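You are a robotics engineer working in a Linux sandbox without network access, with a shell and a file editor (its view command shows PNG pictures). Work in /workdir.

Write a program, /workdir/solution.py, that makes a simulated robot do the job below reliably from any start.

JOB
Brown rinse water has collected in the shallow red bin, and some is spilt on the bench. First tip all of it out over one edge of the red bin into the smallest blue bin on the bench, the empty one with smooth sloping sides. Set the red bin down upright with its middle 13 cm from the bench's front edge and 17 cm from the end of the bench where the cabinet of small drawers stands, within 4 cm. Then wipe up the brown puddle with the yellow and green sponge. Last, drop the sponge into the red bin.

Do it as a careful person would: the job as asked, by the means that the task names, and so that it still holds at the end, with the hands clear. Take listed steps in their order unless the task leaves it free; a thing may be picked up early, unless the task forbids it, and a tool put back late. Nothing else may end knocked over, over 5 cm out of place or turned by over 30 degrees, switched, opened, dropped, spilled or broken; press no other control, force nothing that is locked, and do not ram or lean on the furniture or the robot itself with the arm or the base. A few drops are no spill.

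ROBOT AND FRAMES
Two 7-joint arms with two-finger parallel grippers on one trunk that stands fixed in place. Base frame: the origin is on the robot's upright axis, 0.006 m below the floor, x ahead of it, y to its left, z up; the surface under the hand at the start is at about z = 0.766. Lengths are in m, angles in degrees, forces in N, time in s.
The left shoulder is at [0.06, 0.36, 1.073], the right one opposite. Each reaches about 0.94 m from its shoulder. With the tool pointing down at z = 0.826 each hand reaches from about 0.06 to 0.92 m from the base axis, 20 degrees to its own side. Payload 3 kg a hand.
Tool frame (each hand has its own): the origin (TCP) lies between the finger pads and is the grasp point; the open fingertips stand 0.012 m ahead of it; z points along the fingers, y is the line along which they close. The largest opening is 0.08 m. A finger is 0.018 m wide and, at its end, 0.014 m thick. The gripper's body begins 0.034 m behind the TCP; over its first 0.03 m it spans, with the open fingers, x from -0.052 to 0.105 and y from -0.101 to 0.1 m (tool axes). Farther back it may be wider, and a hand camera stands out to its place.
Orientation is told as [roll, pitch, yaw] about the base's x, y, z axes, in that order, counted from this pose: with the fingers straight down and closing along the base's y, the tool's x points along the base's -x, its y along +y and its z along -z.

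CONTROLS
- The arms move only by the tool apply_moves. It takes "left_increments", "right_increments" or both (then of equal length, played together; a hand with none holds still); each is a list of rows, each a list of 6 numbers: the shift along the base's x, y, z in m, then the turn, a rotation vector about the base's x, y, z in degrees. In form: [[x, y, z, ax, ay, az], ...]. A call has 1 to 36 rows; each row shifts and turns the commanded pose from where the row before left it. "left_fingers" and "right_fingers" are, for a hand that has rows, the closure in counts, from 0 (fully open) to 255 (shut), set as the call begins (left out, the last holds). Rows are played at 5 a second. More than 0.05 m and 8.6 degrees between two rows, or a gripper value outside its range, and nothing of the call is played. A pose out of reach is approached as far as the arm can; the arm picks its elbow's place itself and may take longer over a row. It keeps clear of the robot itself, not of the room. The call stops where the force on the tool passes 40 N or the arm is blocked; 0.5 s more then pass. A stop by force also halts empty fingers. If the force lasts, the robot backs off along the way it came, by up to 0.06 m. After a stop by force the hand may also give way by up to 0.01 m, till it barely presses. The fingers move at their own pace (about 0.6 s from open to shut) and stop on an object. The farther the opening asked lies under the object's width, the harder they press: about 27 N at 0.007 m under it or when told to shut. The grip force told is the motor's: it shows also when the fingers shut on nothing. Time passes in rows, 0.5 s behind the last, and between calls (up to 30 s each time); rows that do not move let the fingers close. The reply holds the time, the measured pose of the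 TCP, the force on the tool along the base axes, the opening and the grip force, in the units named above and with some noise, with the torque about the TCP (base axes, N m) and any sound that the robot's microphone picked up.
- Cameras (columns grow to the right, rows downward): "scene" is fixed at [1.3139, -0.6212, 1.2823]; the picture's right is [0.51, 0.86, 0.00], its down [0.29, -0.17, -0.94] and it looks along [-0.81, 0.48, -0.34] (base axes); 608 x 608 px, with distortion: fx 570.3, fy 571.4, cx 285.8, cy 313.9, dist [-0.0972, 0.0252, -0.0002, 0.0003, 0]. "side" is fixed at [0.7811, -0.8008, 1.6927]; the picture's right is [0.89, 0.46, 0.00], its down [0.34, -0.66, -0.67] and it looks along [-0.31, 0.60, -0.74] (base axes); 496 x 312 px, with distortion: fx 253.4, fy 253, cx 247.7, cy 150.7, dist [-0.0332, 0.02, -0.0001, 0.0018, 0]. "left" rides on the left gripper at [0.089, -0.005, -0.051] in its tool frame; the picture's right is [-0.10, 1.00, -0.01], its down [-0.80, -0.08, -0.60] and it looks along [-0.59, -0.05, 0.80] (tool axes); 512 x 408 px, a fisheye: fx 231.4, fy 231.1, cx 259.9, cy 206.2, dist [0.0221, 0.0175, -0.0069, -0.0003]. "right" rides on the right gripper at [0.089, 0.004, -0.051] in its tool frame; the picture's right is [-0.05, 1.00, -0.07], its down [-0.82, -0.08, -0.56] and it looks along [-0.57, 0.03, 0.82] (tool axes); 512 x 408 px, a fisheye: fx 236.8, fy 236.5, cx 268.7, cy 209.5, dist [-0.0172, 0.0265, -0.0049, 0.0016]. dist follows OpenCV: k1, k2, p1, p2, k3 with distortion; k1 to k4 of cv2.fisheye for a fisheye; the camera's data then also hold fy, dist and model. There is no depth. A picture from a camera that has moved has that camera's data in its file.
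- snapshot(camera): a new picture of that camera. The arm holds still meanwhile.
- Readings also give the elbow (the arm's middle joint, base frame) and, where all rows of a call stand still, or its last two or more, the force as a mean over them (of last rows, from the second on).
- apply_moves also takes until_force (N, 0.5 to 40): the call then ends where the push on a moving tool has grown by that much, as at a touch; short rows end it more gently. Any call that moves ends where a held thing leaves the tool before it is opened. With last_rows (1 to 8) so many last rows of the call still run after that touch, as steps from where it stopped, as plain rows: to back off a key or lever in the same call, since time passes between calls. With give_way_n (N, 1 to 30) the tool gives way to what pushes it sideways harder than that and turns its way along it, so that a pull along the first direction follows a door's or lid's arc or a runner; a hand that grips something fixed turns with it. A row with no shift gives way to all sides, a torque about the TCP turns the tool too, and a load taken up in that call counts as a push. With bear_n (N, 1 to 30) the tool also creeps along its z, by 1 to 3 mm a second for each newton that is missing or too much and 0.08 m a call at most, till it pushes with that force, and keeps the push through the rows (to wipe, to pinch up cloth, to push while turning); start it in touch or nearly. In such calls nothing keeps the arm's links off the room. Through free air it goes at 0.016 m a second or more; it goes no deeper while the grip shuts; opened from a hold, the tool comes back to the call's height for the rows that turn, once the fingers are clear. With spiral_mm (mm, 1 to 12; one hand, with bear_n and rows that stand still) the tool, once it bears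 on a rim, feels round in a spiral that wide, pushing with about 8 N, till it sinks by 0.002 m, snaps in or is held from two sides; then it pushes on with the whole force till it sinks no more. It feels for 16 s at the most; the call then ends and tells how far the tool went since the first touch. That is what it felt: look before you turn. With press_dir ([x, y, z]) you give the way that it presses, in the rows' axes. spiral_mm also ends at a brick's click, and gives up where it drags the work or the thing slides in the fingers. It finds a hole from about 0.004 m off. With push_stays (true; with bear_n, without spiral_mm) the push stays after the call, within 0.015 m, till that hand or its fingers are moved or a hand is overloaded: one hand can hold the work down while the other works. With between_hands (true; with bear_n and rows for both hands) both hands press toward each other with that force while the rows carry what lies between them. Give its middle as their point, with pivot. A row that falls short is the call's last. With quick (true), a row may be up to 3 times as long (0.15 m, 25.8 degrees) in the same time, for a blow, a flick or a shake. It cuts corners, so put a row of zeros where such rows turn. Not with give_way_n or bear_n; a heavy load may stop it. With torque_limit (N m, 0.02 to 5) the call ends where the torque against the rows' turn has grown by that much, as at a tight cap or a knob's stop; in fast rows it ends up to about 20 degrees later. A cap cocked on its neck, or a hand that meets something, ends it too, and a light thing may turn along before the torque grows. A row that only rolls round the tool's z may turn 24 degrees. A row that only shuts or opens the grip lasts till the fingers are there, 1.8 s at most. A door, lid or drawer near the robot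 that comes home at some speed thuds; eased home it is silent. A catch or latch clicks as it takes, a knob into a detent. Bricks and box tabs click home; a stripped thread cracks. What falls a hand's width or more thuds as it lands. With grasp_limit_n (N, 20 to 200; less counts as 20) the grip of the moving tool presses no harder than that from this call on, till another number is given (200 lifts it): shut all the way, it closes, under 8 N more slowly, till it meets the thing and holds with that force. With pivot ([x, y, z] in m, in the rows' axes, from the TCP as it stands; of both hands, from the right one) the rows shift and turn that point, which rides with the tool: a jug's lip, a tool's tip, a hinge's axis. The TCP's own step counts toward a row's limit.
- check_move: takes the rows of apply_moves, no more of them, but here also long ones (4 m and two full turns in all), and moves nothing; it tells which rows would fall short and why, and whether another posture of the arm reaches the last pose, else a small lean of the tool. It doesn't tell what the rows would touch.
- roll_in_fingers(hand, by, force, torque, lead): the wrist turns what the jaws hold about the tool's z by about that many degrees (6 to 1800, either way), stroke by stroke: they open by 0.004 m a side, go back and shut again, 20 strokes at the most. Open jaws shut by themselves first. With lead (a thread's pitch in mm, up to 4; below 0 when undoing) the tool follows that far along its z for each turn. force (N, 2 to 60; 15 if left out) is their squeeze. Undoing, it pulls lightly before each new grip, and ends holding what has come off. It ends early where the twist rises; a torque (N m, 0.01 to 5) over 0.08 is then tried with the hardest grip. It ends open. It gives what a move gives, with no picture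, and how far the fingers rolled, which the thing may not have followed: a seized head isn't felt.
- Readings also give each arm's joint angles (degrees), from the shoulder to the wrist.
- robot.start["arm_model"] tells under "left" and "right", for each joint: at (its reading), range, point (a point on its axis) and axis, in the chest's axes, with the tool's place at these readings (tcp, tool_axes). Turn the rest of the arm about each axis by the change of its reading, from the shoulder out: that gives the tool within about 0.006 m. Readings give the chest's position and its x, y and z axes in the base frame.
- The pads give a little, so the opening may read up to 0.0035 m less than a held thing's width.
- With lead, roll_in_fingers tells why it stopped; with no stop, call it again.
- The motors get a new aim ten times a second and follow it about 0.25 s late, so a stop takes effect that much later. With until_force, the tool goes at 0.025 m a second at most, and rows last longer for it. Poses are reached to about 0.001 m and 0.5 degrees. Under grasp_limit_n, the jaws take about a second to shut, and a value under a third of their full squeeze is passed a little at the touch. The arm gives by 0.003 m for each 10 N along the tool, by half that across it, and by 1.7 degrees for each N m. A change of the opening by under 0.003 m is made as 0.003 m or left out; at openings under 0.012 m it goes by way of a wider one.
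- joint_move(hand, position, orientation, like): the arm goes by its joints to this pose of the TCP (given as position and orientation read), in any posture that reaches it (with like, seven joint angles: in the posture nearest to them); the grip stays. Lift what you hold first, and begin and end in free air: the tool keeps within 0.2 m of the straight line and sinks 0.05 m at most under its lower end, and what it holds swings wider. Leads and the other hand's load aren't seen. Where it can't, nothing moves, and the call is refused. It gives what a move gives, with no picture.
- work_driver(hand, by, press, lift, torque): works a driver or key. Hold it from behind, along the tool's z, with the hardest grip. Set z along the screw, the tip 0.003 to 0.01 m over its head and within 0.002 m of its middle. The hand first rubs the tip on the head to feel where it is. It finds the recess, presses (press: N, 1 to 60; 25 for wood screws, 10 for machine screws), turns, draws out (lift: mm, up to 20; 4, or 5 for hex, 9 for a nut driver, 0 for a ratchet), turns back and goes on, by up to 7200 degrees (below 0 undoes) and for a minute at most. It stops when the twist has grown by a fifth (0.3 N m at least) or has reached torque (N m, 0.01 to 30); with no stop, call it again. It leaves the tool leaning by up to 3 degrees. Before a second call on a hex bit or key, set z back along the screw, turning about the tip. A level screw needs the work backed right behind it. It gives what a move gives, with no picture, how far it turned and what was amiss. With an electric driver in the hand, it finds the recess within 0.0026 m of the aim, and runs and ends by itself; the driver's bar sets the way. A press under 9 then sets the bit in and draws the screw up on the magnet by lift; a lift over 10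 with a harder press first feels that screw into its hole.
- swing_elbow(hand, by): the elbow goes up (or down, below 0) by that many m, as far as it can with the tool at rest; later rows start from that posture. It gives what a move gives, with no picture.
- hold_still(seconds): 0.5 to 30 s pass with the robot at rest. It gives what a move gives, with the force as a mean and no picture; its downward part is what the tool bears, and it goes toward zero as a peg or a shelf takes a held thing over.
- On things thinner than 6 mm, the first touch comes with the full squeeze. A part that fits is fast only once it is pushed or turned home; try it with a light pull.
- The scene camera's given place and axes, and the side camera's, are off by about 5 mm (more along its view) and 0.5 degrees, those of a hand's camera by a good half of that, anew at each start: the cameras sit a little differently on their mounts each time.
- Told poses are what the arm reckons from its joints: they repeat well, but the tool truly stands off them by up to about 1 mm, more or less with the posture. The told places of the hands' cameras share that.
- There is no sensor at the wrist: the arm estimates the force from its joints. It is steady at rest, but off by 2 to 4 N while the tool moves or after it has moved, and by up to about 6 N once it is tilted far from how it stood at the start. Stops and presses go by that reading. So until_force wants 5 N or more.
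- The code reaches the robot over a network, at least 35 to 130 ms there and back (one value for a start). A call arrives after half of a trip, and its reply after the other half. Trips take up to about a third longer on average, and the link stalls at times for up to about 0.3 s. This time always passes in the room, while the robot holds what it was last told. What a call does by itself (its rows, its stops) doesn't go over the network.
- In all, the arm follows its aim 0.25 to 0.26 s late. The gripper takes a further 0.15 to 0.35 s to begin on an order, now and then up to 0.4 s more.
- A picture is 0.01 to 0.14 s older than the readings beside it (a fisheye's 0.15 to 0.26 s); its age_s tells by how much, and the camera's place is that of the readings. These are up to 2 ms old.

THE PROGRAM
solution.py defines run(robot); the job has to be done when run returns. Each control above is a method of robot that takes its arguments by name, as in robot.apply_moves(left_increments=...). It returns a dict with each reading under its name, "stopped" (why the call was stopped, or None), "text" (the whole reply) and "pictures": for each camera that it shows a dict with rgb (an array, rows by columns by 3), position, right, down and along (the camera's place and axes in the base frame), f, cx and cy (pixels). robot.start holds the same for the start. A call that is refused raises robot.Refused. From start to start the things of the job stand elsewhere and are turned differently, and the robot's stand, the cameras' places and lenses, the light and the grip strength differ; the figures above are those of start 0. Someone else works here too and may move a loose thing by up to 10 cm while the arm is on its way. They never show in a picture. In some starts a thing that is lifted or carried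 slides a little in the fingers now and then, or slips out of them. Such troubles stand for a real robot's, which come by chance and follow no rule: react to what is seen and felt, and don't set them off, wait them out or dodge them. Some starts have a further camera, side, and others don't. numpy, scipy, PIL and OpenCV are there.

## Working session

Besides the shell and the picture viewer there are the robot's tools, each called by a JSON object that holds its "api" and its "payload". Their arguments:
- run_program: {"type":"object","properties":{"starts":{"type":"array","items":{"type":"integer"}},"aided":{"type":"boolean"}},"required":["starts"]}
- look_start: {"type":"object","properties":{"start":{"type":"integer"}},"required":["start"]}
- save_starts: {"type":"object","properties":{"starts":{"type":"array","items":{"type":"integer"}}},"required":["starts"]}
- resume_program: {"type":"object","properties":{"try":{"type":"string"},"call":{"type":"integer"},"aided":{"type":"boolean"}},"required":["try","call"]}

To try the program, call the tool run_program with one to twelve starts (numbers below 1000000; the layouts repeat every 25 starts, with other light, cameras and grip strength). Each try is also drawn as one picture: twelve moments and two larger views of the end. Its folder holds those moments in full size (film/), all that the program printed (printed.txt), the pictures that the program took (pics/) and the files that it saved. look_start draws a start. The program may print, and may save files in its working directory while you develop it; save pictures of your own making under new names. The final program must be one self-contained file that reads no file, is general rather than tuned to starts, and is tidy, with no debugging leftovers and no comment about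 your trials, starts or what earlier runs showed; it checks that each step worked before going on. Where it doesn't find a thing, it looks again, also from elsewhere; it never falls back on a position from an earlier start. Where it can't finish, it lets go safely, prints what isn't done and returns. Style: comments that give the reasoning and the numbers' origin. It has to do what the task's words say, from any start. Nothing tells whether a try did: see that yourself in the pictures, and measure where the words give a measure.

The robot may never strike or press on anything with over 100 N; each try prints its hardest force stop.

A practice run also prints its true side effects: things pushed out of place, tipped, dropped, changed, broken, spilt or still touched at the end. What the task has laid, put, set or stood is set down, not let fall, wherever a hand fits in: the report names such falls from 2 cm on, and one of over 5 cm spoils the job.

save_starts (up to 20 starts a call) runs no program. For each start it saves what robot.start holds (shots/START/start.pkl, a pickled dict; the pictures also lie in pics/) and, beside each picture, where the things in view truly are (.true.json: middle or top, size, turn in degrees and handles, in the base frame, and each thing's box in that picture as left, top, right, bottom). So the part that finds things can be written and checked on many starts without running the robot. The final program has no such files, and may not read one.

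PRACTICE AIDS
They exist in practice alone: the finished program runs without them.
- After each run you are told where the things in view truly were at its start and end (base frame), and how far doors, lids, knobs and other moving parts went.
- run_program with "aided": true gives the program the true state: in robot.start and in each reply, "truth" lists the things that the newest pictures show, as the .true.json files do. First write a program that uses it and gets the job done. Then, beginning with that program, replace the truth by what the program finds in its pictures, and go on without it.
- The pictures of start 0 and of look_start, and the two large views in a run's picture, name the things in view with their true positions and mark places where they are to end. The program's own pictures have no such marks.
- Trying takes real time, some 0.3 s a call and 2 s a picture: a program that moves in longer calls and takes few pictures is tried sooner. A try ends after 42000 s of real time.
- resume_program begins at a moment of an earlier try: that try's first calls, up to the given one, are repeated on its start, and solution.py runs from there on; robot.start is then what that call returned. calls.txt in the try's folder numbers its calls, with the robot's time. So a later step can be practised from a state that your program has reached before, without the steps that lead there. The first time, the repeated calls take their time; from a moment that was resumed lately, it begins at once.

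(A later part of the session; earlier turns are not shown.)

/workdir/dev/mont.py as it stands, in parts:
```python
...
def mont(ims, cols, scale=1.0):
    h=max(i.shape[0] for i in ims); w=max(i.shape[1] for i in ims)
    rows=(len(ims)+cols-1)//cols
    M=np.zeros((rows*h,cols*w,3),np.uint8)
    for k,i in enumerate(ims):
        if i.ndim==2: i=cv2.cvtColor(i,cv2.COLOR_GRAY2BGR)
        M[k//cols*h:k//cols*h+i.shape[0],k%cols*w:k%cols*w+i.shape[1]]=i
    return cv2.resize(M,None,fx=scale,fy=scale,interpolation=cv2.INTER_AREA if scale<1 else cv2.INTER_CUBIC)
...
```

{"api": "run_program", "payload": {"starts": [13,14,15,16,17,18,19,20,21,22,23,24]}}

```text
start 13: the program ran to its end; ended at 180 s after 93 calls; force stops 0; side effects: none; picture: runs/038_start13/film.png
truly, at the start (base frame, m): red reject bin middle [0.587, 0.302, 0.793], turned 110.0 degrees; small blue parts bin middle [0.598, -0.065, 0.82], turned -89.0 degrees; packing bench front top [0.604, -0.408, 0.755], turned -90.0 degrees; sponge middle [0.518, -0.453, 0.772]
truly, at the end (base frame, m): red reject bin middle [0.591, 0.398, 0.793], turned 90.0 degrees; small blue parts bin middle [0.598, -0.065, 0.82], turned -89.0 degrees; packing bench front top [0.604, -0.408, 0.755], turned -90.0 degrees; sponge middle [0.589, 0.34, 0.776]; ring gauge middle [0.733, -0.36, 0.762], turned -138.0 degrees; no-go ring gauge middle [0.757, -0.412, 0.762], turned -43.0 degrees; tare key middle [0.812, 0.282, 0.819], slid to -0.0 (shut 0.0, open 0.002); steel shaft middle [0.898, -0.219, 0.774], turned -7.0 degrees; steel shaft middle [0.925, -0.238, 0.774], turned -5.0 degrees; steel shaft middle [0.928, -0.198, 0.774], turned 0.0 degrees; parts scale middle [0.877,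 0.375, 0.8], turned -61.0 degrees; steel shaft middle [0.904, -0.137, 0.778], turned 3.0 degrees; steel shaft middle [0.93, -0.182, 0.774], turned -2.0 degrees; steel shaft middle [0.937, -0.167, 0.779], turned -1.0 degrees; steel shaft middle [0.936, -0.126, 0.783], turned 0.0 degrees; steel shaft middle [0.943, -0.147, 0.774], turned 11.0 degrees
truly, parts that move: tare key slides from 0 (shut) to 2 (open) mm: -0 at the start, -0 to -0 on the way, -0 at the end; scale power key slides from 0 (shut) to 2 (open) mm: -0 at the start, -0 to -0 on the way, -0 at the end
The job is done.

start 14: the program ran to its end; ended at 183 s after 92 calls; force stops 0; side effects: none; picture: runs/038_start14/film.png
truly, at the start (base frame, m): red reject bin middle [0.57, 0.413, 0.788], turned 90.0 degrees; small blue parts bin middle [0.51, -0.075, 0.815], turned -102.0 degrees; packing bench front top [0.484, -0.418, 0.75], turned -97.0 degrees; sponge middle [0.518, -0.61, 0.767]; blue shaft crate middle [0.839, -0.132, 0.83], turned -97.0 degrees
truly, at the end (base frame, m): red reject bin middle [0.572, 0.38, 0.788], turned 83.0 degrees; small blue parts bin middle [0.51, -0.075, 0.815], turned -102.0 degrees; packing bench front top [0.484, -0.418, 0.75], turned -97.0 degrees; sponge middle [0.572, 0.318, 0.771]; ring gauge middle [0.628, -0.431, 0.757], turned -143.0 degrees; no-go ring gauge middle [0.612, -0.527, 0.757], turned -73.0 degrees; tare key middle [0.719, 0.262, 0.814], slid to -0.0 (shut 0.0, open 0.002); scale power key middle [0.717, 0.216, 0.814], slid to -0.0 (shut 0.0, open 0.002); steel shaft middle [0.799, -0.266, 0.769], turned -14.0 degrees; parts scale middle [0.824, 0.306, 0.795], turned -93.0 degrees; steel shaft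 middle [0.823, -0.288, 0.769], turned -12.0 degrees; steel shaft middle [0.831, -0.249, 0.769], turned -7.0 degrees; steel shaft middle [0.842, -0.448, 0.783], turned 2.0 degrees; steel shaft middle [0.814, -0.185, 0.773], turned -4.0 degrees; steel shaft middle [0.835, -0.234, 0.769], turned -9.0 degrees; steel shaft middle [0.844, -0.219, 0.774], turned -8.0 degrees
truly, parts that move: tare key slides from 0 (shut) to 2 (open) mm: -0 at the start, -0 to -0 on the way, -0 at the end; scale power key slides from 0 (shut) to 2 (open) mm: -0 at the start, -0 to -0 on the way, -0 at the end
The job is done.

start 15: the program ran to its end; ended at 184 s after 92 calls; force stops 0; side effects: none; picture: runs/038_start15/film.png
truly, at the start (base frame, m): red reject bin middle [0.56, 0.346, 0.795], turned -90.0 degrees; small blue parts bin middle [0.545, -0.083, 0.823], turned -90.0 degrees; packing bench front top [0.521, -0.436, 0.758], turned -95.0 degrees; sponge middle [0.44, -0.462, 0.774]
truly, at the end (base frame, m): red reject bin middle [0.575, 0.368, 0.795], turned -94.0 degrees; small blue parts bin middle [0.545, -0.083, 0.823], turned -90.0 degrees; packing bench front top [0.521, -0.436, 0.758], turned -95.0 degrees; sponge middle [0.576, 0.309, 0.778]; ring gauge middle [0.639, -0.433, 0.765], turned -75.0 degrees; scale power key middle [0.736, 0.363, 0.822], slid to -0.0 (shut 0.0, open 0.002); no-go ring gauge middle [0.673, -0.538, 0.765], turned -39.0 degrees; tare key middle [0.775, 0.387, 0.822], slid to -0.0 (shut 0.0, open 0.002); steel shaft middle [0.83, -0.273, 0.776], turned -12.0 degrees; steel shaft middle [0.855, -0.294, 0.776], turned -10.0 degrees; steel shaft middle [0.861, -0.255, 0.776], turned -5.0 degrees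; steel shaft middle [0.843, -0.192, 0.781], turned -2.0 degrees; steel shaft middle [0.865, -0.239, 0.776], turned -7.0 degrees; parts scale middle [0.87, 0.325, 0.803], turned -149.0 degrees; steel shaft middle [0.874, -0.224, 0.782], turned -6.0 degrees; steel shaft middle [0.876, -0.184, 0.786], turned -5.0 degrees
truly, parts that move: scale power key slides from 0 (shut) to 2 (open) mm: -0 at the start, -0 to -0 on the way, -0 at the end; tare key slides from 0 (shut) to 2 (open) mm: -0 at the start, -0 to -0 on the way, -0 at the end
The job is done.

start 16: the program ran to its end; ended at 187 s after 91 calls; force stops 0; side effects: none; picture: runs/038_start16/film.png
truly, at the start (base frame, m): red reject bin middle [0.558, 0.401, 0.798], turned -75.0 degrees; small blue parts bin middle [0.539, -0.105, 0.825], turned -96.0 degrees; packing bench front top [0.49, -0.447, 0.76], turned -96.0 degrees; sponge middle [0.528, -0.593, 0.777]
truly, at the end (base frame, m): red reject bin middle [0.572, 0.354, 0.798], turned -96.0 degrees; small blue parts bin middle [0.539, -0.105, 0.825], turned -96.0 degrees; packing bench front top [0.49, -0.447, 0.76], turned -96.0 degrees; sponge middle [0.567, 0.291, 0.781]; ring gauge middle [0.636, -0.423, 0.767], turned -53.0 degrees; no-go ring gauge middle [0.706, -0.558, 0.767], turned -74.0 degrees; steel shaft middle [0.805, -0.295, 0.779], turned -14.0 degrees; tare key middle [0.807, 0.208, 0.825], slid to -0.0 (shut 0.0, open 0.002); steel shaft middle [0.829, -0.317, 0.779], turned -12.0 degrees; scale power key middle [0.8, 0.162, 0.825], slid to -0.0 (shut 0.0, open 0.002); steel shaft middle [0.837, -0.278, 0.779], turned -7.0 degrees; steel shaft middle [0.821, -0.214, 0.783], turned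 -4.0 degrees; steel shaft middle [0.842, -0.263, 0.779], turned -9.0 degrees; steel shaft middle [0.85, -0.248, 0.784], turned -8.0 degrees; steel shaft middle [0.854, -0.208, 0.789], turned -7.0 degrees; steel shaft middle [0.859, -0.229, 0.779], turned 4.0 degrees
truly, parts that move: tare key slides from 0 (shut) to 2 (open) mm: -0 at the start, -0 to -0 on the way, -0 at the end; scale power key slides from 0 (shut) to 2 (open) mm: -0 at the start, -0 to -0 on the way, -0 at the end
The job is done.

start 17: the program ran to its end; ended at 180 s after 94 calls; force stops 0; side effects: none; picture: runs/038_start17/film.png
truly, at the start (base frame, m): red reject bin middle [0.505, 0.48, 0.793], turned -76.0 degrees; small blue parts bin middle [0.545, 0.052, 0.821], turned -83.0 degrees; packing bench front top [0.575, -0.311, 0.756], turned -86.0 degrees; sponge middle [0.606, -0.433, 0.772]
truly, at the end (base frame, m): red reject bin middle [0.512, 0.493, 0.793], turned -86.0 degrees; small blue parts bin middle [0.545, 0.052, 0.821], turned -83.0 degrees; packing bench front top [0.575, -0.311, 0.756], turned -86.0 degrees; sponge middle [0.523, 0.448, 0.776]; ring gauge middle [0.695, -0.267, 0.763], turned -31.0 degrees; no-go ring gauge middle [0.761, -0.388, 0.763], turned -67.0 degrees; scale power key middle [0.7, 0.332, 0.82], slid to -0.0 (shut 0.0, open 0.002); steel shaft middle [0.855, -0.103, 0.774], turned -3.0 degrees; steel shaft middle [0.904, -0.268, 0.788], turned 23.0 degrees; steel shaft middle [0.883, -0.12, 0.774], turned -1.0 degrees; parts scale middle [0.775, 0.45, 0.801], turned -75.0 degrees; steel shaft middle [0.884, -0.08, 0.774], turned 4.0 degrees; steel shaft middle [0.856, -0.02, 0.779], turned 7.0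 degrees; steel shaft middle [0.885, -0.064, 0.774], turned 2.0 degrees; nylon shaft rest middle [0.922, -0.309, 0.775], turned -67.0 degrees; steel shaft middle [0.891, -0.048, 0.78], turned 3.0 degrees
truly, parts that move: tare key slides from 0 (shut) to 2 (open) mm: -0 at the start, -0 to -0 on the way, -0 at the end; scale power key slides from 0 (shut) to 2 (open) mm: -0 at the start, -0 to -0 on the way, -0 at the end
The job is done.

start 18: the program ran to its end; ended at 180 s after 91 calls; force stops 0; side effects: none; picture: runs/038_start18/film.png
truly, at the start (base frame, m): red reject bin middle [0.561, 0.254, 0.792], turned -112.0 degrees; small blue parts bin middle [0.54, -0.097, 0.819], turned -96.0 degrees; packing bench front top [0.516, -0.449, 0.754], turned -93.0 degrees; sponge middle [0.489, -0.613, 0.77]; scale power key middle [0.74, 0.189, 0.818], slid to -0.0 (shut 0.0, open 0.002); tare key middle [0.742, 0.235, 0.818], slid to -0.0 (shut 0.0, open 0.002)
truly, at the end (base frame, m): red reject bin middle [0.551, 0.357, 0.792], turned -93.0 degrees; small blue parts bin middle [0.54, -0.097, 0.819], turned -96.0 degrees; packing bench front top [0.516, -0.449, 0.754], turned -93.0 degrees; sponge middle [0.563, 0.302, 0.774]; no-go ring gauge middle [0.654, -0.506, 0.761], turned -131.0 degrees; ring gauge middle [0.707, -0.427, 0.761], turned -131.0 degrees; tare key middle [0.742, 0.235, 0.818], slid to -0.0 (shut 0.0, open 0.002); scale power key middle [0.74, 0.189, 0.818], slid to -0.0 (shut 0.0, open 0.002); steel shaft middle [0.822, -0.279, 0.773], turned -10.0 degrees; steel shaft middle [0.847, -0.299, 0.773], turned -9.0 degrees; steel shaft middle [0.853, -0.26, 0.773], turned -3.0 degrees; steel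 shaft middle [0.884, -0.425, 0.787], turned -6.0 degrees; steel shaft middle [0.832, -0.197, 0.777], turned 0.0 degrees; steel shaft middle [0.856, -0.244, 0.773], turned -6.0 degrees; parts scale middle [0.847, 0.279, 0.799], turned -93.0 degrees; dull steel blank middle [0.875, -0.515, 0.788], turned -6.0 degrees
truly, parts that move: scale power key slides from 0 (shut) to 2 (open) mm: -0 at the start, -0 to -0 on the way, -0 at the end; tare key slides from 0 (shut) to 2 (open) mm: -0 at the start, -0 to -0 on the way, -0 at the end
The job is done.

start 19: the program ran to its end; ended at 174 s after 93 calls; force stops 0; side effects: none; picture: runs/038_start19/film.png
truly, at the start (base frame, m): red reject bin middle [0.514, 0.421, 0.803], turned 91.0 degrees; small blue parts bin middle [0.571, 0.009, 0.831], turned -88.0 degrees; packing bench front top [0.591, -0.341, 0.766], turned -86.0 degrees; sponge middle [0.688, -0.408, 0.782]
truly, at the end (base frame, m): red reject bin middle [0.531, 0.461, 0.803], turned 94.0 degrees; small blue parts bin middle [0.571, 0.009, 0.831], turned -88.0 degrees; packing bench front top [0.591, -0.341, 0.766], turned -86.0 degrees; sponge middle [0.539, 0.407, 0.786]; ring gauge middle [0.8, -0.288, 0.773], turned -74.0 degrees; no-go ring gauge middle [0.769, -0.442, 0.773], turned -78.0 degrees; tare key middle [0.755, 0.366, 0.83], slid to -0.0 (shut 0.0, open 0.002); scale power key middle [0.753, 0.32, 0.83], slid to -0.0 (shut 0.0, open 0.002); steel shaft middle [0.873, -0.136, 0.784], turned -4.0 degrees; steel shaft middle [0.901, -0.153, 0.784], turned -2.0 degrees; steel shaft middle [0.902, -0.113, 0.784], turned 3.0 degrees; steel shaft middle [0.875, -0.053, 0.789], turned 7.0 degrees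; steel shaft middle [0.904, -0.097, 0.784], turned 1.0 degrees; steel shaft middle [0.964, -0.278, 0.798], turned 0.0 degrees; steel shaft middle [0.91, -0.081, 0.79], turned 2.0 degrees; dull steel blank middle [0.964, -0.368, 0.799], turned 0.0 degrees
truly, parts that move: tare key slides from 0 (shut) to 2 (open) mm: -0 at the start, -0 to -0 on the way, -0 at the end; scale power key slides from 0 (shut) to 2 (open) mm: -0 at the start, -0 to -0 on the way, -0 at the end
The job is done.

start 20: the program ran to its end; ended at 183 s after 93 calls; force stops 0; side effects: bin behind was pushed out of place; picture: runs/038_start20/film.png
truly, at the start (base frame, m): red reject bin middle [0.585, 0.38, 0.788], turned 94.0 degrees; small blue parts bin middle [0.599, -0.007, 0.815], turned -77.0 degrees; packing bench front top [0.619, -0.41, 0.75], turned -90.0 degrees; sponge middle [0.646, -0.46, 0.767]; scale power key middle [0.742, 0.252, 0.814], slid to -0.0 (shut 0.0, open 0.002); tare key middle [0.745, 0.298, 0.814], slid to -0.0 (shut 0.0, open 0.002)
truly, at the end (base frame, m): red reject bin middle [0.617, 0.397, 0.788], turned 90.0 degrees; small blue parts bin middle [0.627, -0.059, 0.815], turned -85.0 degrees; packing bench front top [0.619, -0.41, 0.75], turned -90.0 degrees; sponge middle [0.623, 0.338, 0.771]; ring gauge middle [0.761, -0.437, 0.757], turned -93.0 degrees; tare key middle [0.745, 0.298, 0.814], slid to -0.0 (shut 0.0, open 0.002); scale power key middle [0.742, 0.252, 0.814], slid to -0.0 (shut 0.0, open 0.002); no-go ring gauge middle [0.806, -0.509, 0.757], turned -47.0 degrees; steel shaft middle [0.915, -0.224, 0.769], turned -7.0 degrees; parts scale middle [0.85, 0.342, 0.795], turned -94.0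 degrees; dull steel blank middle [0.932, -0.476, 0.784], turned -21.0 degrees; steel shaft middle [0.941, -0.243, 0.769], turned -6.0 degrees; steel shaft middle [0.965, -0.392, 0.783], turned -21.0 degrees; nylon shaft rest middle [0.948, -0.434, 0.769], turned -111.0 degrees; steel shaft middle [0.945, -0.203, 0.769], turned 0.0 degrees; steel shaft middle [0.921, -0.142, 0.773], turned 3.0 degrees
truly, parts that move: scale power key slides from 0 (shut) to 2 (open) mm: -0 at the start, -0 to -0 on the way, -0 at the end; tare key slides from 0 (shut) to 2 (open) mm: -0 at the start, -0 to -0 on the way, -0 at the end
The job is done.

start 21: the program ran to its end; ended at 185 s after 93 calls; force stops 0; side effects: none; picture: runs/038_start21/film.png
truly, at the start (base frame, m): red reject bin middle [0.576, 0.376, 0.806], turned 82.0 degrees; small blue parts bin middle [0.619, -0.028, 0.833], turned -83.0 degrees; packing bench front top [0.641, -0.383, 0.768], turned -87.0 degrees; sponge middle [0.683, -0.492, 0.784]
truly, at the end (base frame, m): red reject bin middle [0.6, 0.419, 0.806], turned 92.0 degrees; small blue parts bin middle [0.619, -0.028, 0.833], turned -83.0 degrees; packing bench front top [0.641, -0.383, 0.768], turned -87.0 degrees; sponge middle [0.605, 0.356, 0.788]; ring gauge middle [0.761, -0.39, 0.775], turned -42.0 degrees; no-go ring gauge middle [0.771, -0.468, 0.775], turned -103.0 degrees; tare key middle [0.832, 0.323, 0.832], slid to -0.0 (shut 0.0, open 0.002); steel shaft middle [0.954, -0.343, 0.801], turned 8.0 degrees; steel shaft middle [0.927, -0.182, 0.787], turned -5.0 degrees; scale power key middle [0.846, 0.28, 0.832], slid to -0.0 (shut 0.0, open 0.002); steel shaft middle [0.955, -0.199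, 0.787], turned -3.0 degrees; nylon shaft rest middle [0.96, -0.388, 0.787], turned -82.0 degrees; dull steel blank middle [0.966, -0.432, 0.802], turned 8.0 degrees; steel shaft middle [0.956, -0.16, 0.787], turned 2.0 degrees; steel shaft middle [0.93, -0.099, 0.791], turned 6.0 degrees; steel shaft middle [0.958, -0.144, 0.787], turned 0.0 degrees
truly, parts that move: tare key slides from 0 (shut) to 2 (open) mm: -0 at the start, -0 to -0 on the way, -0 at the end; scale power key slides from 0 (shut) to 2 (open) mm: -0 at the start, -0 to -0 on the way, -0 at the end
The job is done.

start 22: the program ran to its end; ended at 182 s after 94 calls; force stops 0; side effects: none; picture: runs/038_start22/film.png
truly, at the start (base frame, m): red reject bin middle [0.552, 0.497, 0.799], turned -106.0 degrees; small blue parts bin middle [0.584, 0.048, 0.827], turned 91.0 degrees; packing bench front top [0.611, -0.329, 0.762], turned -87.0 degrees; sponge middle [0.648, -0.409, 0.778]
truly, at the end (base frame, m): red reject bin middle [0.56, 0.472, 0.799], turned -87.0 degrees; small blue parts bin middle [0.584, 0.048, 0.827], turned 91.0 degrees; packing bench front top [0.611, -0.329, 0.762], turned -87.0 degrees; sponge middle [0.574, 0.422, 0.782]; ring gauge middle [0.833, -0.262, 0.769], turned -125.0 degrees; no-go ring gauge middle [0.815, -0.365, 0.769], turned -94.0 degrees; tare key middle [0.739, 0.358, 0.826], slid to -0.0 (shut 0.0, open 0.002); scale power key middle [0.747, 0.313, 0.826], slid to -0.0 (shut 0.0, open 0.002); steel shaft middle [0.895, -0.125, 0.78], turned -4.0 degrees; steel shaft middle [0.923, -0.142, 0.78], turned -2.0 degrees; parts scale middle [0.83, 0.426, 0.807], turned -79.0 degrees; steel shaft middle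 [0.924, -0.103, 0.78], turned 3.0 degrees; steel shaft middle [0.897, -0.043, 0.784], turned 6.0 degrees; steel shaft middle [0.926, -0.087, 0.78], turned 1.0 degrees; steel shaft middle [0.932, -0.071, 0.785], turned 2.0 degrees; steel shaft middle [0.991, -0.29, 0.794], turned 9.0 degrees
truly, parts that move: tare key slides from 0 (shut) to 2 (open) mm: -0 at the start, -0 to -0 on the way, -0 at the end; scale power key slides from 0 (shut) to 2 (open) mm: -0 at the start, -0 to -0 on the way, -0 at the end
The job is done.

start 23: the program ran to its end; ended at 182 s after 92 calls; force stops 0; side effects: none; picture: runs/038_start23/film.png
truly, at the start (base frame, m): red reject bin middle [0.541, 0.392, 0.794], turned 109.0 degrees; small blue parts bin middle [0.547, -0.034, 0.822], turned -88.0 degrees; packing bench front top [0.57, -0.386, 0.757], turned -87.0 degrees; sponge middle [0.559, -0.512, 0.773]
truly, at the end (base frame, m): red reject bin middle [0.52, 0.416, 0.794], turned 92.0 degrees; small blue parts bin middle [0.547, -0.034, 0.822], turned -88.0 degrees; packing bench front top [0.57, -0.386, 0.757], turned -87.0 degrees; sponge middle [0.522, 0.357, 0.777]; ring gauge middle [0.726, -0.359, 0.764], turned -50.0 degrees; no-go ring gauge middle [0.696, -0.459, 0.764], turned -132.0 degrees; tare key middle [0.721, 0.318, 0.821], slid to -0.0 (shut 0.0, open 0.002); scale power key middle [0.724, 0.272, 0.821], slid to -0.0 (shut 0.0, open 0.002); steel shaft middle [0.855, -0.184, 0.775], turned -4.0 degrees; steel shaft middle [0.883, -0.202, 0.775], turned -2.0 degrees; steel shaft middle [0.884, -0.162, 0.775], turned 3.0 degrees; steel shaft middle [0.857, -0.102, 0.78], turned 6.0 degrees; steel shaft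 middle [0.886, -0.146, 0.775], turned 1.0 degrees; parts scale middle [0.82, 0.373, 0.802], turned -87.0 degrees; steel shaft middle [0.892, -0.13, 0.781], turned 1.0 degrees; steel shaft middle [0.889, -0.09, 0.785], turned 3.0 degrees
truly, parts that move: tare key slides from 0 (shut) to 2 (open) mm: -0 at the start, -0 to -0 on the way, -0 at the end; scale power key slides from 0 (shut) to 2 (open) mm: -0 at the start, -0 to -0 on the way, -0 at the end
The job is done.

start 24: the program ran to its end; ended at 177 s after 94 calls; force stops 0; side effects: none; picture: runs/038_start24/film.png
truly, at the start (base frame, m): red reject bin middle [0.579, 0.501, 0.806], turned -87.0 degrees; small blue parts bin middle [0.573, 0.023, 0.833], turned -90.0 degrees; packing bench front top [0.585, -0.327, 0.768], turned -88.0 degrees; sponge middle [0.547, -0.374, 0.785]
truly, at the end (base frame, m): red reject bin middle [0.548, 0.476, 0.806], turned -88.0 degrees; small blue parts bin middle [0.573, 0.023, 0.833], turned -90.0 degrees; packing bench front top [0.585, -0.327, 0.768], turned -88.0 degrees; sponge middle [0.561, 0.43, 0.789]; ring gauge middle [0.719, -0.266, 0.775], turned -79.0 degrees; no-go ring gauge middle [0.793, -0.351, 0.775], turned -85.0 degrees; scale power key middle [0.742, 0.429, 0.832], slid to -0.0 (shut 0.0, open 0.002); tare key middle [0.763, 0.469, 0.832], slid to -0.0 (shut 0.0, open 0.002); steel shaft middle [0.873, -0.128, 0.787], turned -5.0 degrees; steel shaft middle [0.9, -0.145, 0.787], turned -3.0 degrees; steel shaft middle [0.902, -0.106, 0.787], turned 2.0 degrees; steel shaft middle [0.875, -0.045, 0.791], turned 5.0 degrees; steel shaft middle [0.904, -0.09, 0.787], turned 0.0 degrees; steel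 shaft middle [0.91, -0.074, 0.792], turned 1.0 degrees; steel shaft middle [0.915, -0.054, 0.787], turned 13.0 degrees; steel shaft middle [0.907, -0.034, 0.796], turned 2.0 degrees
truly, parts that move: tare key slides from 0 (shut) to 2 (open) mm: -0 at the start, -0 to -0 on the way, -0 at the end; scale power key slides from 0 (shut) to 2 (open) mm: -0 at the start, -0 to -0 on the way, -0 at the end
The job is done.
```

View /workdir/runs/038_start20/film.png

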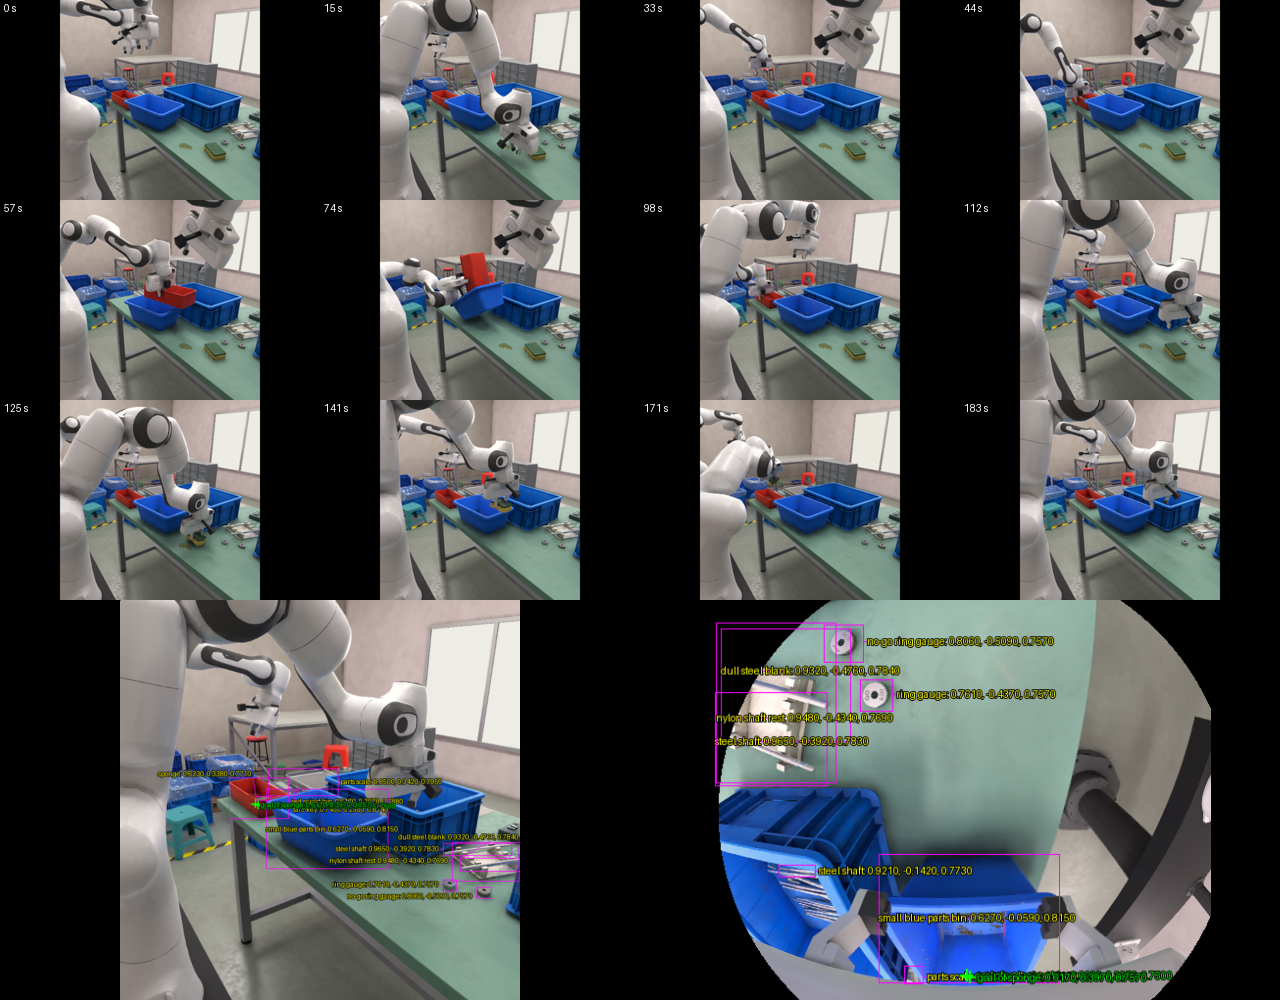

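```bash
cd /workdir; ls runs/038_start20 runs/038_start20/pics runs/038_start20/film | tr '\n' ' '; head -40 runs/038_start20/calls.txt | tr '\n' ';'; cat dev/mont.py
```

```text
runs/038_start20: calls.txt film film.png pics printed.txt solution.py  runs/038_start20/film: 00_0s.png 01_15s.png 02_33s.png 03_44s.png 04_57s.png 05_74s.png 06_98s.png 07_112s.png 08_125s.png 09_141s.png 10_171s.png 11_183s.png  runs/038_start20/pics: 000_left.json 000_left.png 000_right.json 000_right.png 000_scene.json 000_scene.png 000_side.json 000_side.png 002_left.json 002_left.png 005_right.json 005_right.png 014_right.json 014_right.png 018_left.json 018_left.png 021_left.json 021_left.png 024_left.json 024_left.png 027_left.json 027_left.png 034_left.json 034_left.png 037_left.json 037_left.png 040_right.json 040_right.png 041_left.json 041_left.png 050_right.json 050_right.png 051_left.json 051_left.png 055_right.json 055_right.png 064_left.json 064_left.png 066_right.json 066_right.png 069_right.json 069_right.png 071_right.json 071_right.png 077_right.json 077_right.png 088_right.json 088_right.png 098_right.json 098_right.png 101_left.json 101_left.png 109_left.json 109_left.png 115_left.json 115_left.png 117_left.json 117_left.png 1 2.6 s apply_moves;2 2.7 s snapshot;3 5.6 s apply_moves;4 5.7 s snapshot;5 7.2 s apply_moves;6 9.8 s apply_moves;7 15.0 s apply_moves;8 19.1 s apply_moves;9 20.9 s apply_moves;10 24.0 s apply_moves;11 24.1 s snapshot;12 27.0 s apply_moves;13 29.2 s apply_moves;14 29.3 s snapshot;15 32.7 s apply_moves;16 32.9 s snapshot;17 34.1 s apply_moves;18 35.6 s apply_moves;19 35.7 s snapshot;20 38.6 s apply_moves;21 38.7 s snapshot;22 39.9 s apply_moves;23 42.2 s apply_moves;24 43.4 s apply_moves;25 44.2 s apply_moves;26 45.4 s apply_moves;27 45.6 s snapshot;28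 49.8 s apply_moves;29 49.9 s snapshot;30 57.4 s apply_moves;31 57.5 s snapshot;32 57.6 s snapshot;33 62.1 s apply_moves;34 67.9 s apply_moves;35 73.7 s apply_moves;36 78.3 s hold_still;37 83.3 s apply_moves;38 83.4 s snapshot;39 83.6 s snapshot;40 88.0 s apply_moves;import sys, cv2, numpy as np
def mont(ims, cols, scale=1.0):
    h=max(i.shape[0] for i in ims); w=max(i.shape[1] for i in ims)
    rows=(len(ims)+cols-1)//cols
    M=np.zeros((rows*h,cols*w,3),np.uint8)
    for k,i in enumerate(ims):
        if i.ndim==2: i=cv2.cvtColor(i,cv2.COLOR_GRAY2BGR)
        M[k//cols*h:k//cols*h+i.shape[0],k%cols*w:k%cols*w+i.shape[1]]=i
    return cv2.resize(M,None,fx=scale,fy=scale,interpolation=cv2.INTER_AREA if scale<1 else cv2.INTER_CUBIC)
if __name__=='__main__':
    out=sys.argv[1]; cols=int(sys.argv[2]); sc=float(sys.argv[3])
    cv2.imwrite(out,mont([cv2.imread(f) for f in sys.argv[4:]],cols,sc))
```

```bash
cd /workdir && python3 - <<'EOF'
import cv2,glob,sys
sys.path.insert(0,'dev')
from mont import mont
ims=[]
for s in (20,13,14,17,21,22):
    for f in sorted(glob.glob(f'runs/038_start{s}/film/*')):
        t=int(f.split('_')[-1][:-5])
        if 66<=t<=78:
            im=cv2.imread(f); cv2.putText(im,f'{s} {t}s',(5,25),0,.8,(0,255,255),2); ims.append(im[:460]); break
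cv2.imwrite('/tmp/o.png',mont(ims,3,.9))
cv2.imwrite('/tmp/o2.png',cv2.resize(cv2.imread('runs/038_start20/film/05_74s.png')[120:420,0:420],None,fx=3,fy=3,interpolation=cv2.INTER_CUBIC))
EOF
```

```text
(no output)
```

View /tmp/o.png

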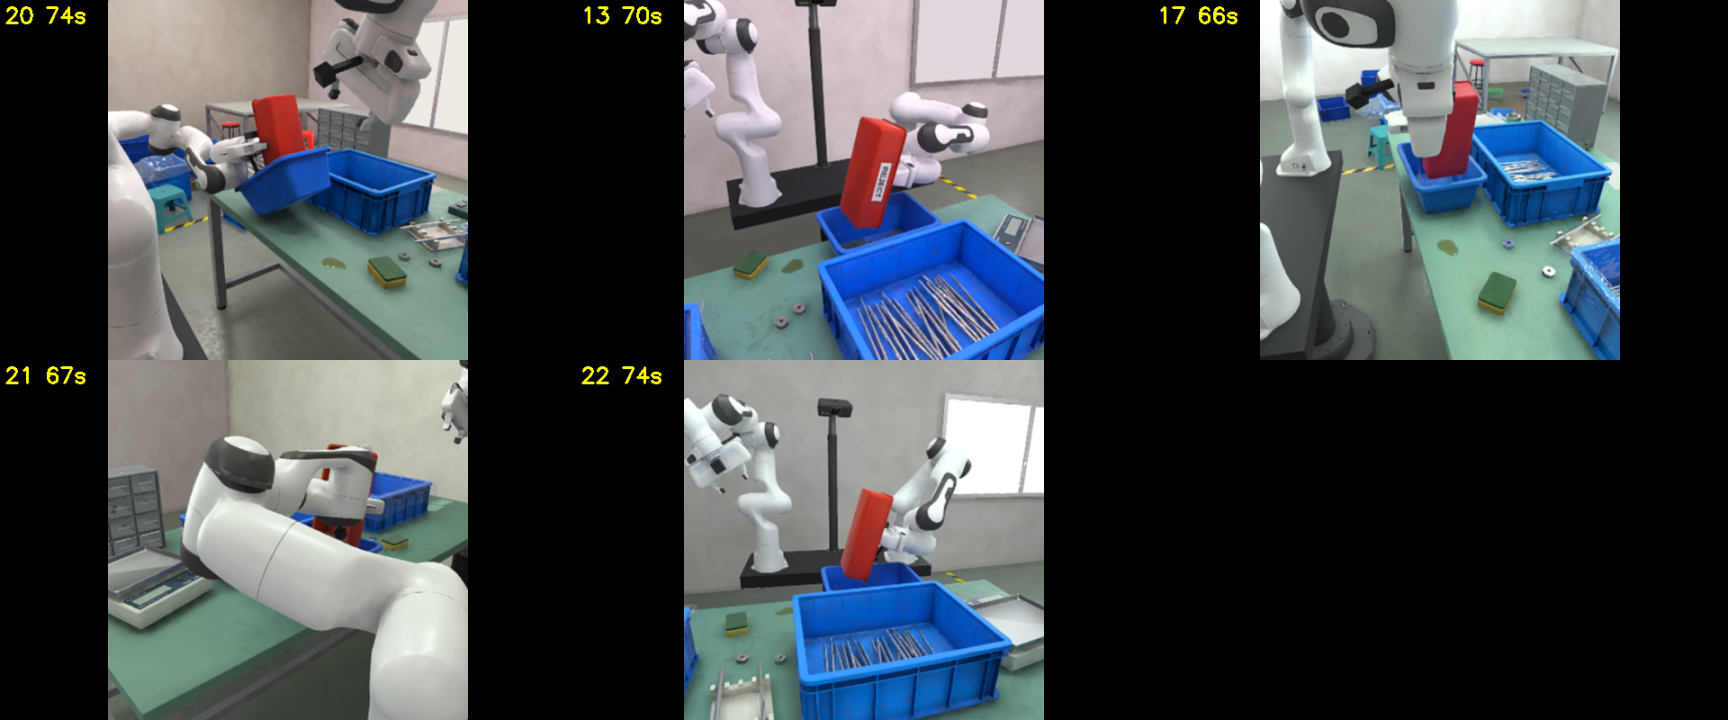

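View /tmp/o2.png

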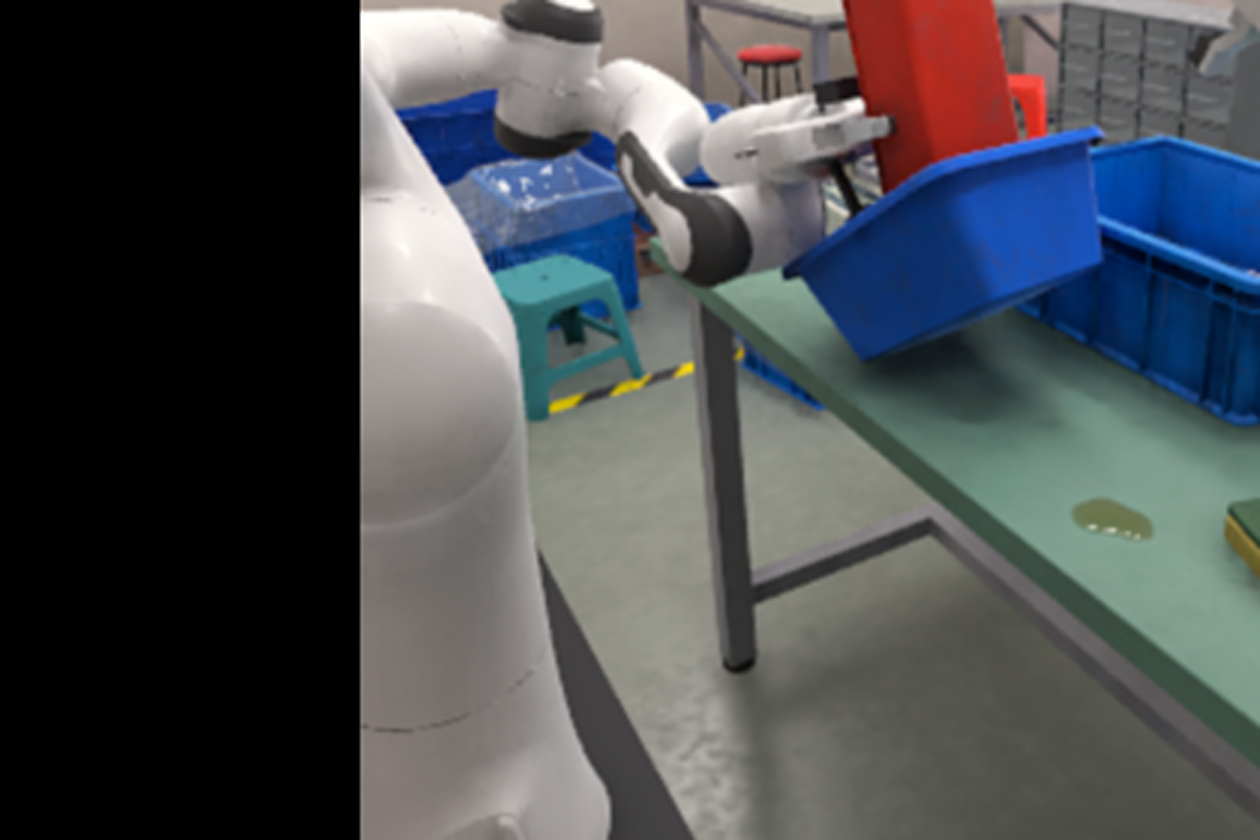

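```bash
cd /workdir && cat dev/kin.py; ls shots | head -50 | tr '\n' ' '; for r in runs/025_* runs/031_* runs/034_* runs/035_*; do echo $r $(grep -m1 "find_blue_bin (" $r/log.txt | cut -c20-60); grep -E "^[0-9]+ t=.* (empty>)?empty(>tip)? l" $r/log.txt | sed 's/.*\] \(\[[^]]*\]\) F.* q /\1 /' | tr '\n' ' ' | cut -c1-330; echo; done
```

```text
import numpy as np, pickle, sys
sys.path.insert(0,'dev')
from lib0 import *
from scipy.optimize import least_squares
s=pickle.load(open('shots/0/start.pkl','rb'))
def fk(h,q):
    m=s['arm_model'][h]; R=np.eye(3); t=np.zeros(3); pts=[]
    for p,a,q0,qi in zip(m['point'],m['axis'],m['at'],q):
        p=np.array(p); pts.append(R@p+t+[0,0,1.073])
        Ri=rot(a,qi-q0); t=R@(p-Ri@p)+t; R=R@Ri
    return R@np.array(m['tcp'])+t+[0,0,1.073], R@np.array(m['tool_axes']).T, pts
def ik(h,p,R,q0):
    def f(q):
        a,B,_=fk(h,q); return np.r_[(a-p)*1000,Rot.from_matrix(B@R.T).as_rotvec(degrees=True)*5,(q-q0)*0.02, q[2]*0.02]
    r=least_squares(f,q0); return r.x
if __name__=='__main__':
  for name,yaw0,yaw1,side in [('camdown',-90,-90,1),('camdown -45',-90,-45,1),('camup',90,90,-1),('camup70',90,70,-1),('camup turn',-90,-220,-1)]:
    q=np.array(s['left_joint angles']); print(name)
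    for y in np.linspace(0,yaw0,5): q=ik('left',np.array([0.5,0.35,1.0]),down(y),q)
    for k in np.linspace(0,1,6): q=ik('left',np.array([0.5,0.35-0.45*k,1.0]),down(yaw0+(yaw1-yaw0)*k),q)
    for t in range(0,121,15):
        R=down(yaw1); R=R@rot(Y,-side*t)
        q=ik('left',np.array([0.48,-0.1,1.02]),R,q); print(t,q.round(),R[:,2].round(2),(R[:,0]*side).round(2),fk('left',q)[2][5].round(2))
0 1 10 1000 1001 1002 1004 1005 1006 1008 1009 1011 1012 11 12 128 150 151 152 153 154 155 156 157 158 159 160 161 162 175 176 177 178 179 180 181 2 203 207 210 228 232 235 253 257 260 278 282 285 3 runs/025_start100 '[0.5498, -0.0879, 0.7633] yaw -1.6 tilt
[0.3, -0.1, -91.1] [37, 33, 20, 86, -12, 63, -31]   [0.4, -44.7, -92.2] [11, 34, 48, 107, 22, 16, -66]   [-1.1, -75.4, -90.4] [-24, 71, 85, 123, 22, -5, -97]   [179.6, -73.9, 88.9] [-40, 99, 92, 128, 59, 10, -154]   [179.6, -73.9, 88.9] [-40, 99, 92, 128, 59, 10, -154]   [0.2, -0.2, -91.3] [46, 32, 9, 86, -5, 62, -35]   [-0.3, 0

runs/025_start105 '[0.5614, -0.043, 0.7631] yaw -1.4 tilt 0
[-0.1, 0.1, -91.5] [32, 28, 22, 94, -12, 60, -35]   [0.0, -44.8, -91.3] [3, 30, 52, 113, 29, 17, -73]   [0.7, -75.6, -92.1] [-31, 69, 88, 126, 37, -1, -110]   [-179.5, -73.7, 87.9] [-48, 99, 90, 132, 49, 13, -144]   [-179.4, -73.7, 87.8] [-48, 98, 90, 132, 49, 13, -143]   [0.4, -0.2, -91.5] [36, 27, 16, 94, -9, 59, -36]   [-0.1,

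runs/025_start126 '[0.5419, -0.0727, 0.7645] yaw -3.3 tilt
[0.1, -0.1, -93.7] [34, 30, 23, 92, -13, 61, -34]   [-0.5, -44.7, -92.8] [5, 32, 53, 112, 24, 16, -68]   [0.0, -75.8, -93.3] [-28, 71, 87, 127, 23, -4, -98]   [179.6, -73.8, 87.0] [-44, 99, 91, 131, 52, 11, -147]   [179.6, -73.8, 87.0] [-44, 99, 91, 132, 52, 11, -147]   [-0.1, -0.3, -93.1] [41, 28, 14, 92, -8, 60, -36]   [0.3, 0

runs/025_start127 '[0.6128, -0.059, 0.7573] yaw -4.9 tilt 0
[0.2, 0.0, -95.0] [31, 36, 22, 83, -14, 64, -40]   [0.0, -44.9, -95.0] [3, 38, 51, 103, 18, 23, -71]   [-0.2, -75.9, -94.5] [-28, 68, 82, 117, 28, 10, -104]   [180.0, -74.5, 85.0] [-42, 91, 87, 121, 46, 24, -136]   [179.6, -74.1, 85.4] [-42, 91, 87, 121, 46, 25, -136]   [0.0, 0.2, -94.7] [36, 35, 16, 82, -10, 64, -42]   [-0.1, 0

runs/025_start128 '[0.3715, 0.0649, 0.7699] yaw 10.6 tilt 0
[0.1, 0.3, -79.5] [-41, -77, 77, 127, 72, 92, -69]  EXTRA {'stops so far': '1, the hardest at 40 N'} [0.1, -44.9, -79.2] [-30, -69, 79, 145, 115, 71, -86]  EXTRA {'stops so far': '1, the hardest at 40 N'} [-1.2, -75.9, -78.6] [-22, -64, 76, 164, 147, 81, -110]  EXTRA {'stops so far': '1, the hardest at 40 N'} [-179.7, -73.8, 100

runs/025_start129 '[0.5427, -0.1191, 0.7565] yaw -7.6 tilt
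[0.0, -0.5, -97.7] [38, 35, 22, 84, -14, 63, -35]   [-0.5, -44.7, -97.1] [12, 37, 49, 105, 19, 19, -67]   [1.5, -75.4, -99.4] [-21, 71, 84, 120, 21, 1, -98]   [-179.4, -74.0, 81.7] [-37, 99, 90, 125, 45, 15, -140]   [-179.5, -74.0, 81.7] [-37, 99, 90, 125, 45, 14, -140]   [0.2, 0.0, -97.8] [46, 34, 12, 84, -7, 63, -39]   [0.0, 0

runs/025_start131 '[0.5857, -0.1026, 0.759] yaw -10.6 tilt
[0.2, -0.2, -100.3] [34, 39, 26, 79, -17, 66, -39]   [-0.1, -44.6, -100.7] [7, 42, 52, 100, 11, 25, -66]   [0.6, -75.4, -101.0] [-22, 70, 82, 114, 16, 11, -94]   [179.9, -73.9, 79.4] [-36, 94, 87, 118, 39, 25, -131]   [179.9, -73.9, 79.4] [-36, 94, 87, 118, 39, 25, -131]   [0.3, -0.2, -100.6] [40, 37, 17, 79, -11, 65, -42]   [0.

runs/025_start132 '[0.5436, -0.0283, 0.7522] yaw -0.7 tilt
[0.2, 0.2, -90.4] [34, 25, 19, 100, -10, 56, -34]   [-0.3, -45.1, -90.5] [4, 27, 51, 117, 40, 15, -82]   [0.3, -76.0, -90.8] [-34, 71, 91, 129, 52, -4, -126]   [179.0, -74.3, 90.5] [-51, 91, 88, 135, 66, 18, -158]   [179.0, -74.3, 90.5] [-51, 91, 88, 135, 66, 18, -158]   [-0.1, -0.2, -90.9] [36, 24, 16, 101, -8, 56, -36]   [0.1,

runs/025_start136 '[0.6143, 0.0054, 0.77] yaw 5.1 tilt 0.0'
[0.1, -0.4, -85.0] [26, 30, 22, 90, -12, 62, -35]   [-0.3, -44.9, -84.5] [-2, 32, 51, 110, 25, 18, -69]   [0.9, -75.9, -85.7] [-36, 69, 87, 125, 28, -1, -102]   [178.9, -74.3, 96.0] [-52, 99, 91, 130, 47, 11, -142]   [179.2, -74.1, 95.8] [-52, 99, 91, 130, 47, 11, -142]   [0.3, 0.2, -84.8] [31, 30, 15, 89, -9, 62, -36]   [-0.4, 

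runs/025_start137 '[0.5291, -0.0372, 0.7684] yaw 0.3 tilt 0
[0.1, -0.3, -89.8] [30, 24, 25, 100, -12, 58, -31]   [-0.5, -44.8, -89.1] [0, 28, 57, 118, 30, 13, -71]   [1.0, -76.1, -90.6] [-33, 73, 90, 134, 26, -9, -102]   [178.8, -74.2, 91.7] [-50, 97, 92, 136, 67, 10, -161]   [178.9, -74.2, 91.7] [-50, 97, 92, 136, 67, 10, -161]   [0.2, -0.2, -89.6] [36, 23, 17, 100, -8, 58, -33]   [-0.4

runs/025_start84 '[0.5788, -0.0717, 0.7668] yaw -0.3 tilt
[0.1, -0.1, -90.1] [35, 34, 20, 83, -12, 65, -33]   [0.1, -44.5, -90.5] [8, 35, 48, 105, 19, 18, -64]   [0.0, -75.6, -90.1] [-26, 70, 85, 121, 24, -2, -98]   [-179.3, -74.0, 89.1] [-42, 99, 92, 126, 53, 11, -147]   [-179.7, -73.7, 89.5] [-42, 99, 92, 126, 52, 11, -148]   [-0.2, 0.0, -90.4] [42, 33, 11, 83, -6, 64, -37]   [0.0, 0

runs/025_start85 '[0.601, 0.0073, 0.7525] yaw 10.7 tilt 0.
[0.3, 0.0, -79.7] [28, 31, 19, 90, -12, 60, -29]   [-0.4, -44.6, -78.9] [0, 34, 50, 111, 20, 11, -62]   [1.1, -75.5, -80.1] [-34, 74, 84, 128, 10, -12, -88]   [-179.3, -73.8, 100.3] [-42, 46, 70, 129, 106, 56, -170]   [-179.3, -73.8, 100.3] [-42, 46, 70, 129, 106, 56, -170]   [-0.2, -0.4, -79.5] [41, 30, 4, 90, -2, 60, -35]   [0

runs/031_start128 '[0.3717, 0.0646, 0.7701] yaw 10.6 tilt 0
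[0.1, -0.5, -79.3] [52, 7, -7, 122, 1, 51, -35]   [-0.2, -44.7, -79.2] [47, 3, 0, 132, 77, 23, -100]   [1.5, -75.2, -80.7] [40, -5, -6, 144, 117, 50, -143]   [178.4, -73.9, 102.3] [31, 0, -16, 156, 120, 94, -159]   [178.4, -74.0, 102.3] [31, 0, -16, 156, 120, 94, -159]   [0.1, 0.0, -79.3] [54, 7, -10, 122, 1, 52, -35]   [-0.2, -

runs/031_start303 '[0.3661, 0.0567, 0.7681] yaw 10.8 tilt 0
[0.1, -0.2, -79.4] [42, 8, 5, 121, -1, 51, -33]   [0.1, -44.4, -79.2] [36, 4, 13, 132, 77, 21, -99]   [0.0, -75.3, -79.4] [28, -5, 7, 144, 118, 50, -143]   [179.9, -74.1, 100.7] [20, 0, -3, 156, 122, 94, -159]   [179.8, -74.1, 100.8] [20, 0, -3, 156, 122, 94, -159]   [0.2, -0.2, -79.1] [39, 7, 7, 122, -1, 51, -32]   [0.0, 0.0, -

runs/034_start1005 '[0.5642, -0.0408, 0.7583] yaw -1.3 tilt
[0.3, -0.3, -91.1] [31, 28, 22, 95, -12, 59, -34]   [-0.4, -44.7, -91.1] [2, 31, 52, 113, 28, 17, -73]   [0.9, -75.8, -92.2] [-32, 70, 87, 127, 30, -1, -106]   [-179.9, -73.8, 88.9] [-48, 99, 90, 132, 48, 13, -144]   [-180.0, -73.8, 88.9] [-48, 99, 90, 132, 48, 13, -144]   [0.0, 0.2, -91.4] [36, 28, 16, 94, -8, 60, -37]   [0.1, 

runs/034_start181 '[0.585, -0.1108, 0.7693] yaw -11.0 tilt
[-0.1, -0.2, -101.0] [35, 37, 24, 79, -15, 67, -41]   [0.1, -44.7, -101.0] [8, 39, 51, 100, 16, 26, -70]   [-0.9, -75.5, -100.2] [-22, 66, 81, 114, 28, 14, -101]   [-179.6, -73.8, 78.5] [-36, 88, 87, 118, 47, 28, -135]   [-179.5, -73.8, 78.4] [-36, 88, 87, 118, 47, 28, -135]   [0.1, -0.2, -100.8] [39, 36, 17, 79, -11, 66, -43]  

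runs/035_start181 '[0.5847, -0.1111, 0.7694] yaw -11.0 tilt
[0.3, -0.2, -100.8] [34, 38, 26, 79, -17, 67, -40]   [-0.1, -44.9, -101.1] [7, 40, 53, 100, 13, 26, -68]   [0.0, -76.2, -101.2] [-23, 69, 82, 114, 20, 13, -97]   [179.9, -73.5, 79.3] [-36, 92, 88, 118, 42, 25, -132]   [179.9, -73.6, 79.3] [-36, 92, 88, 118, 42, 25, -132]   [-0.2, 0.1, -100.6] [38, 37, 19, 79, -12, 67, -42]   [-0
```

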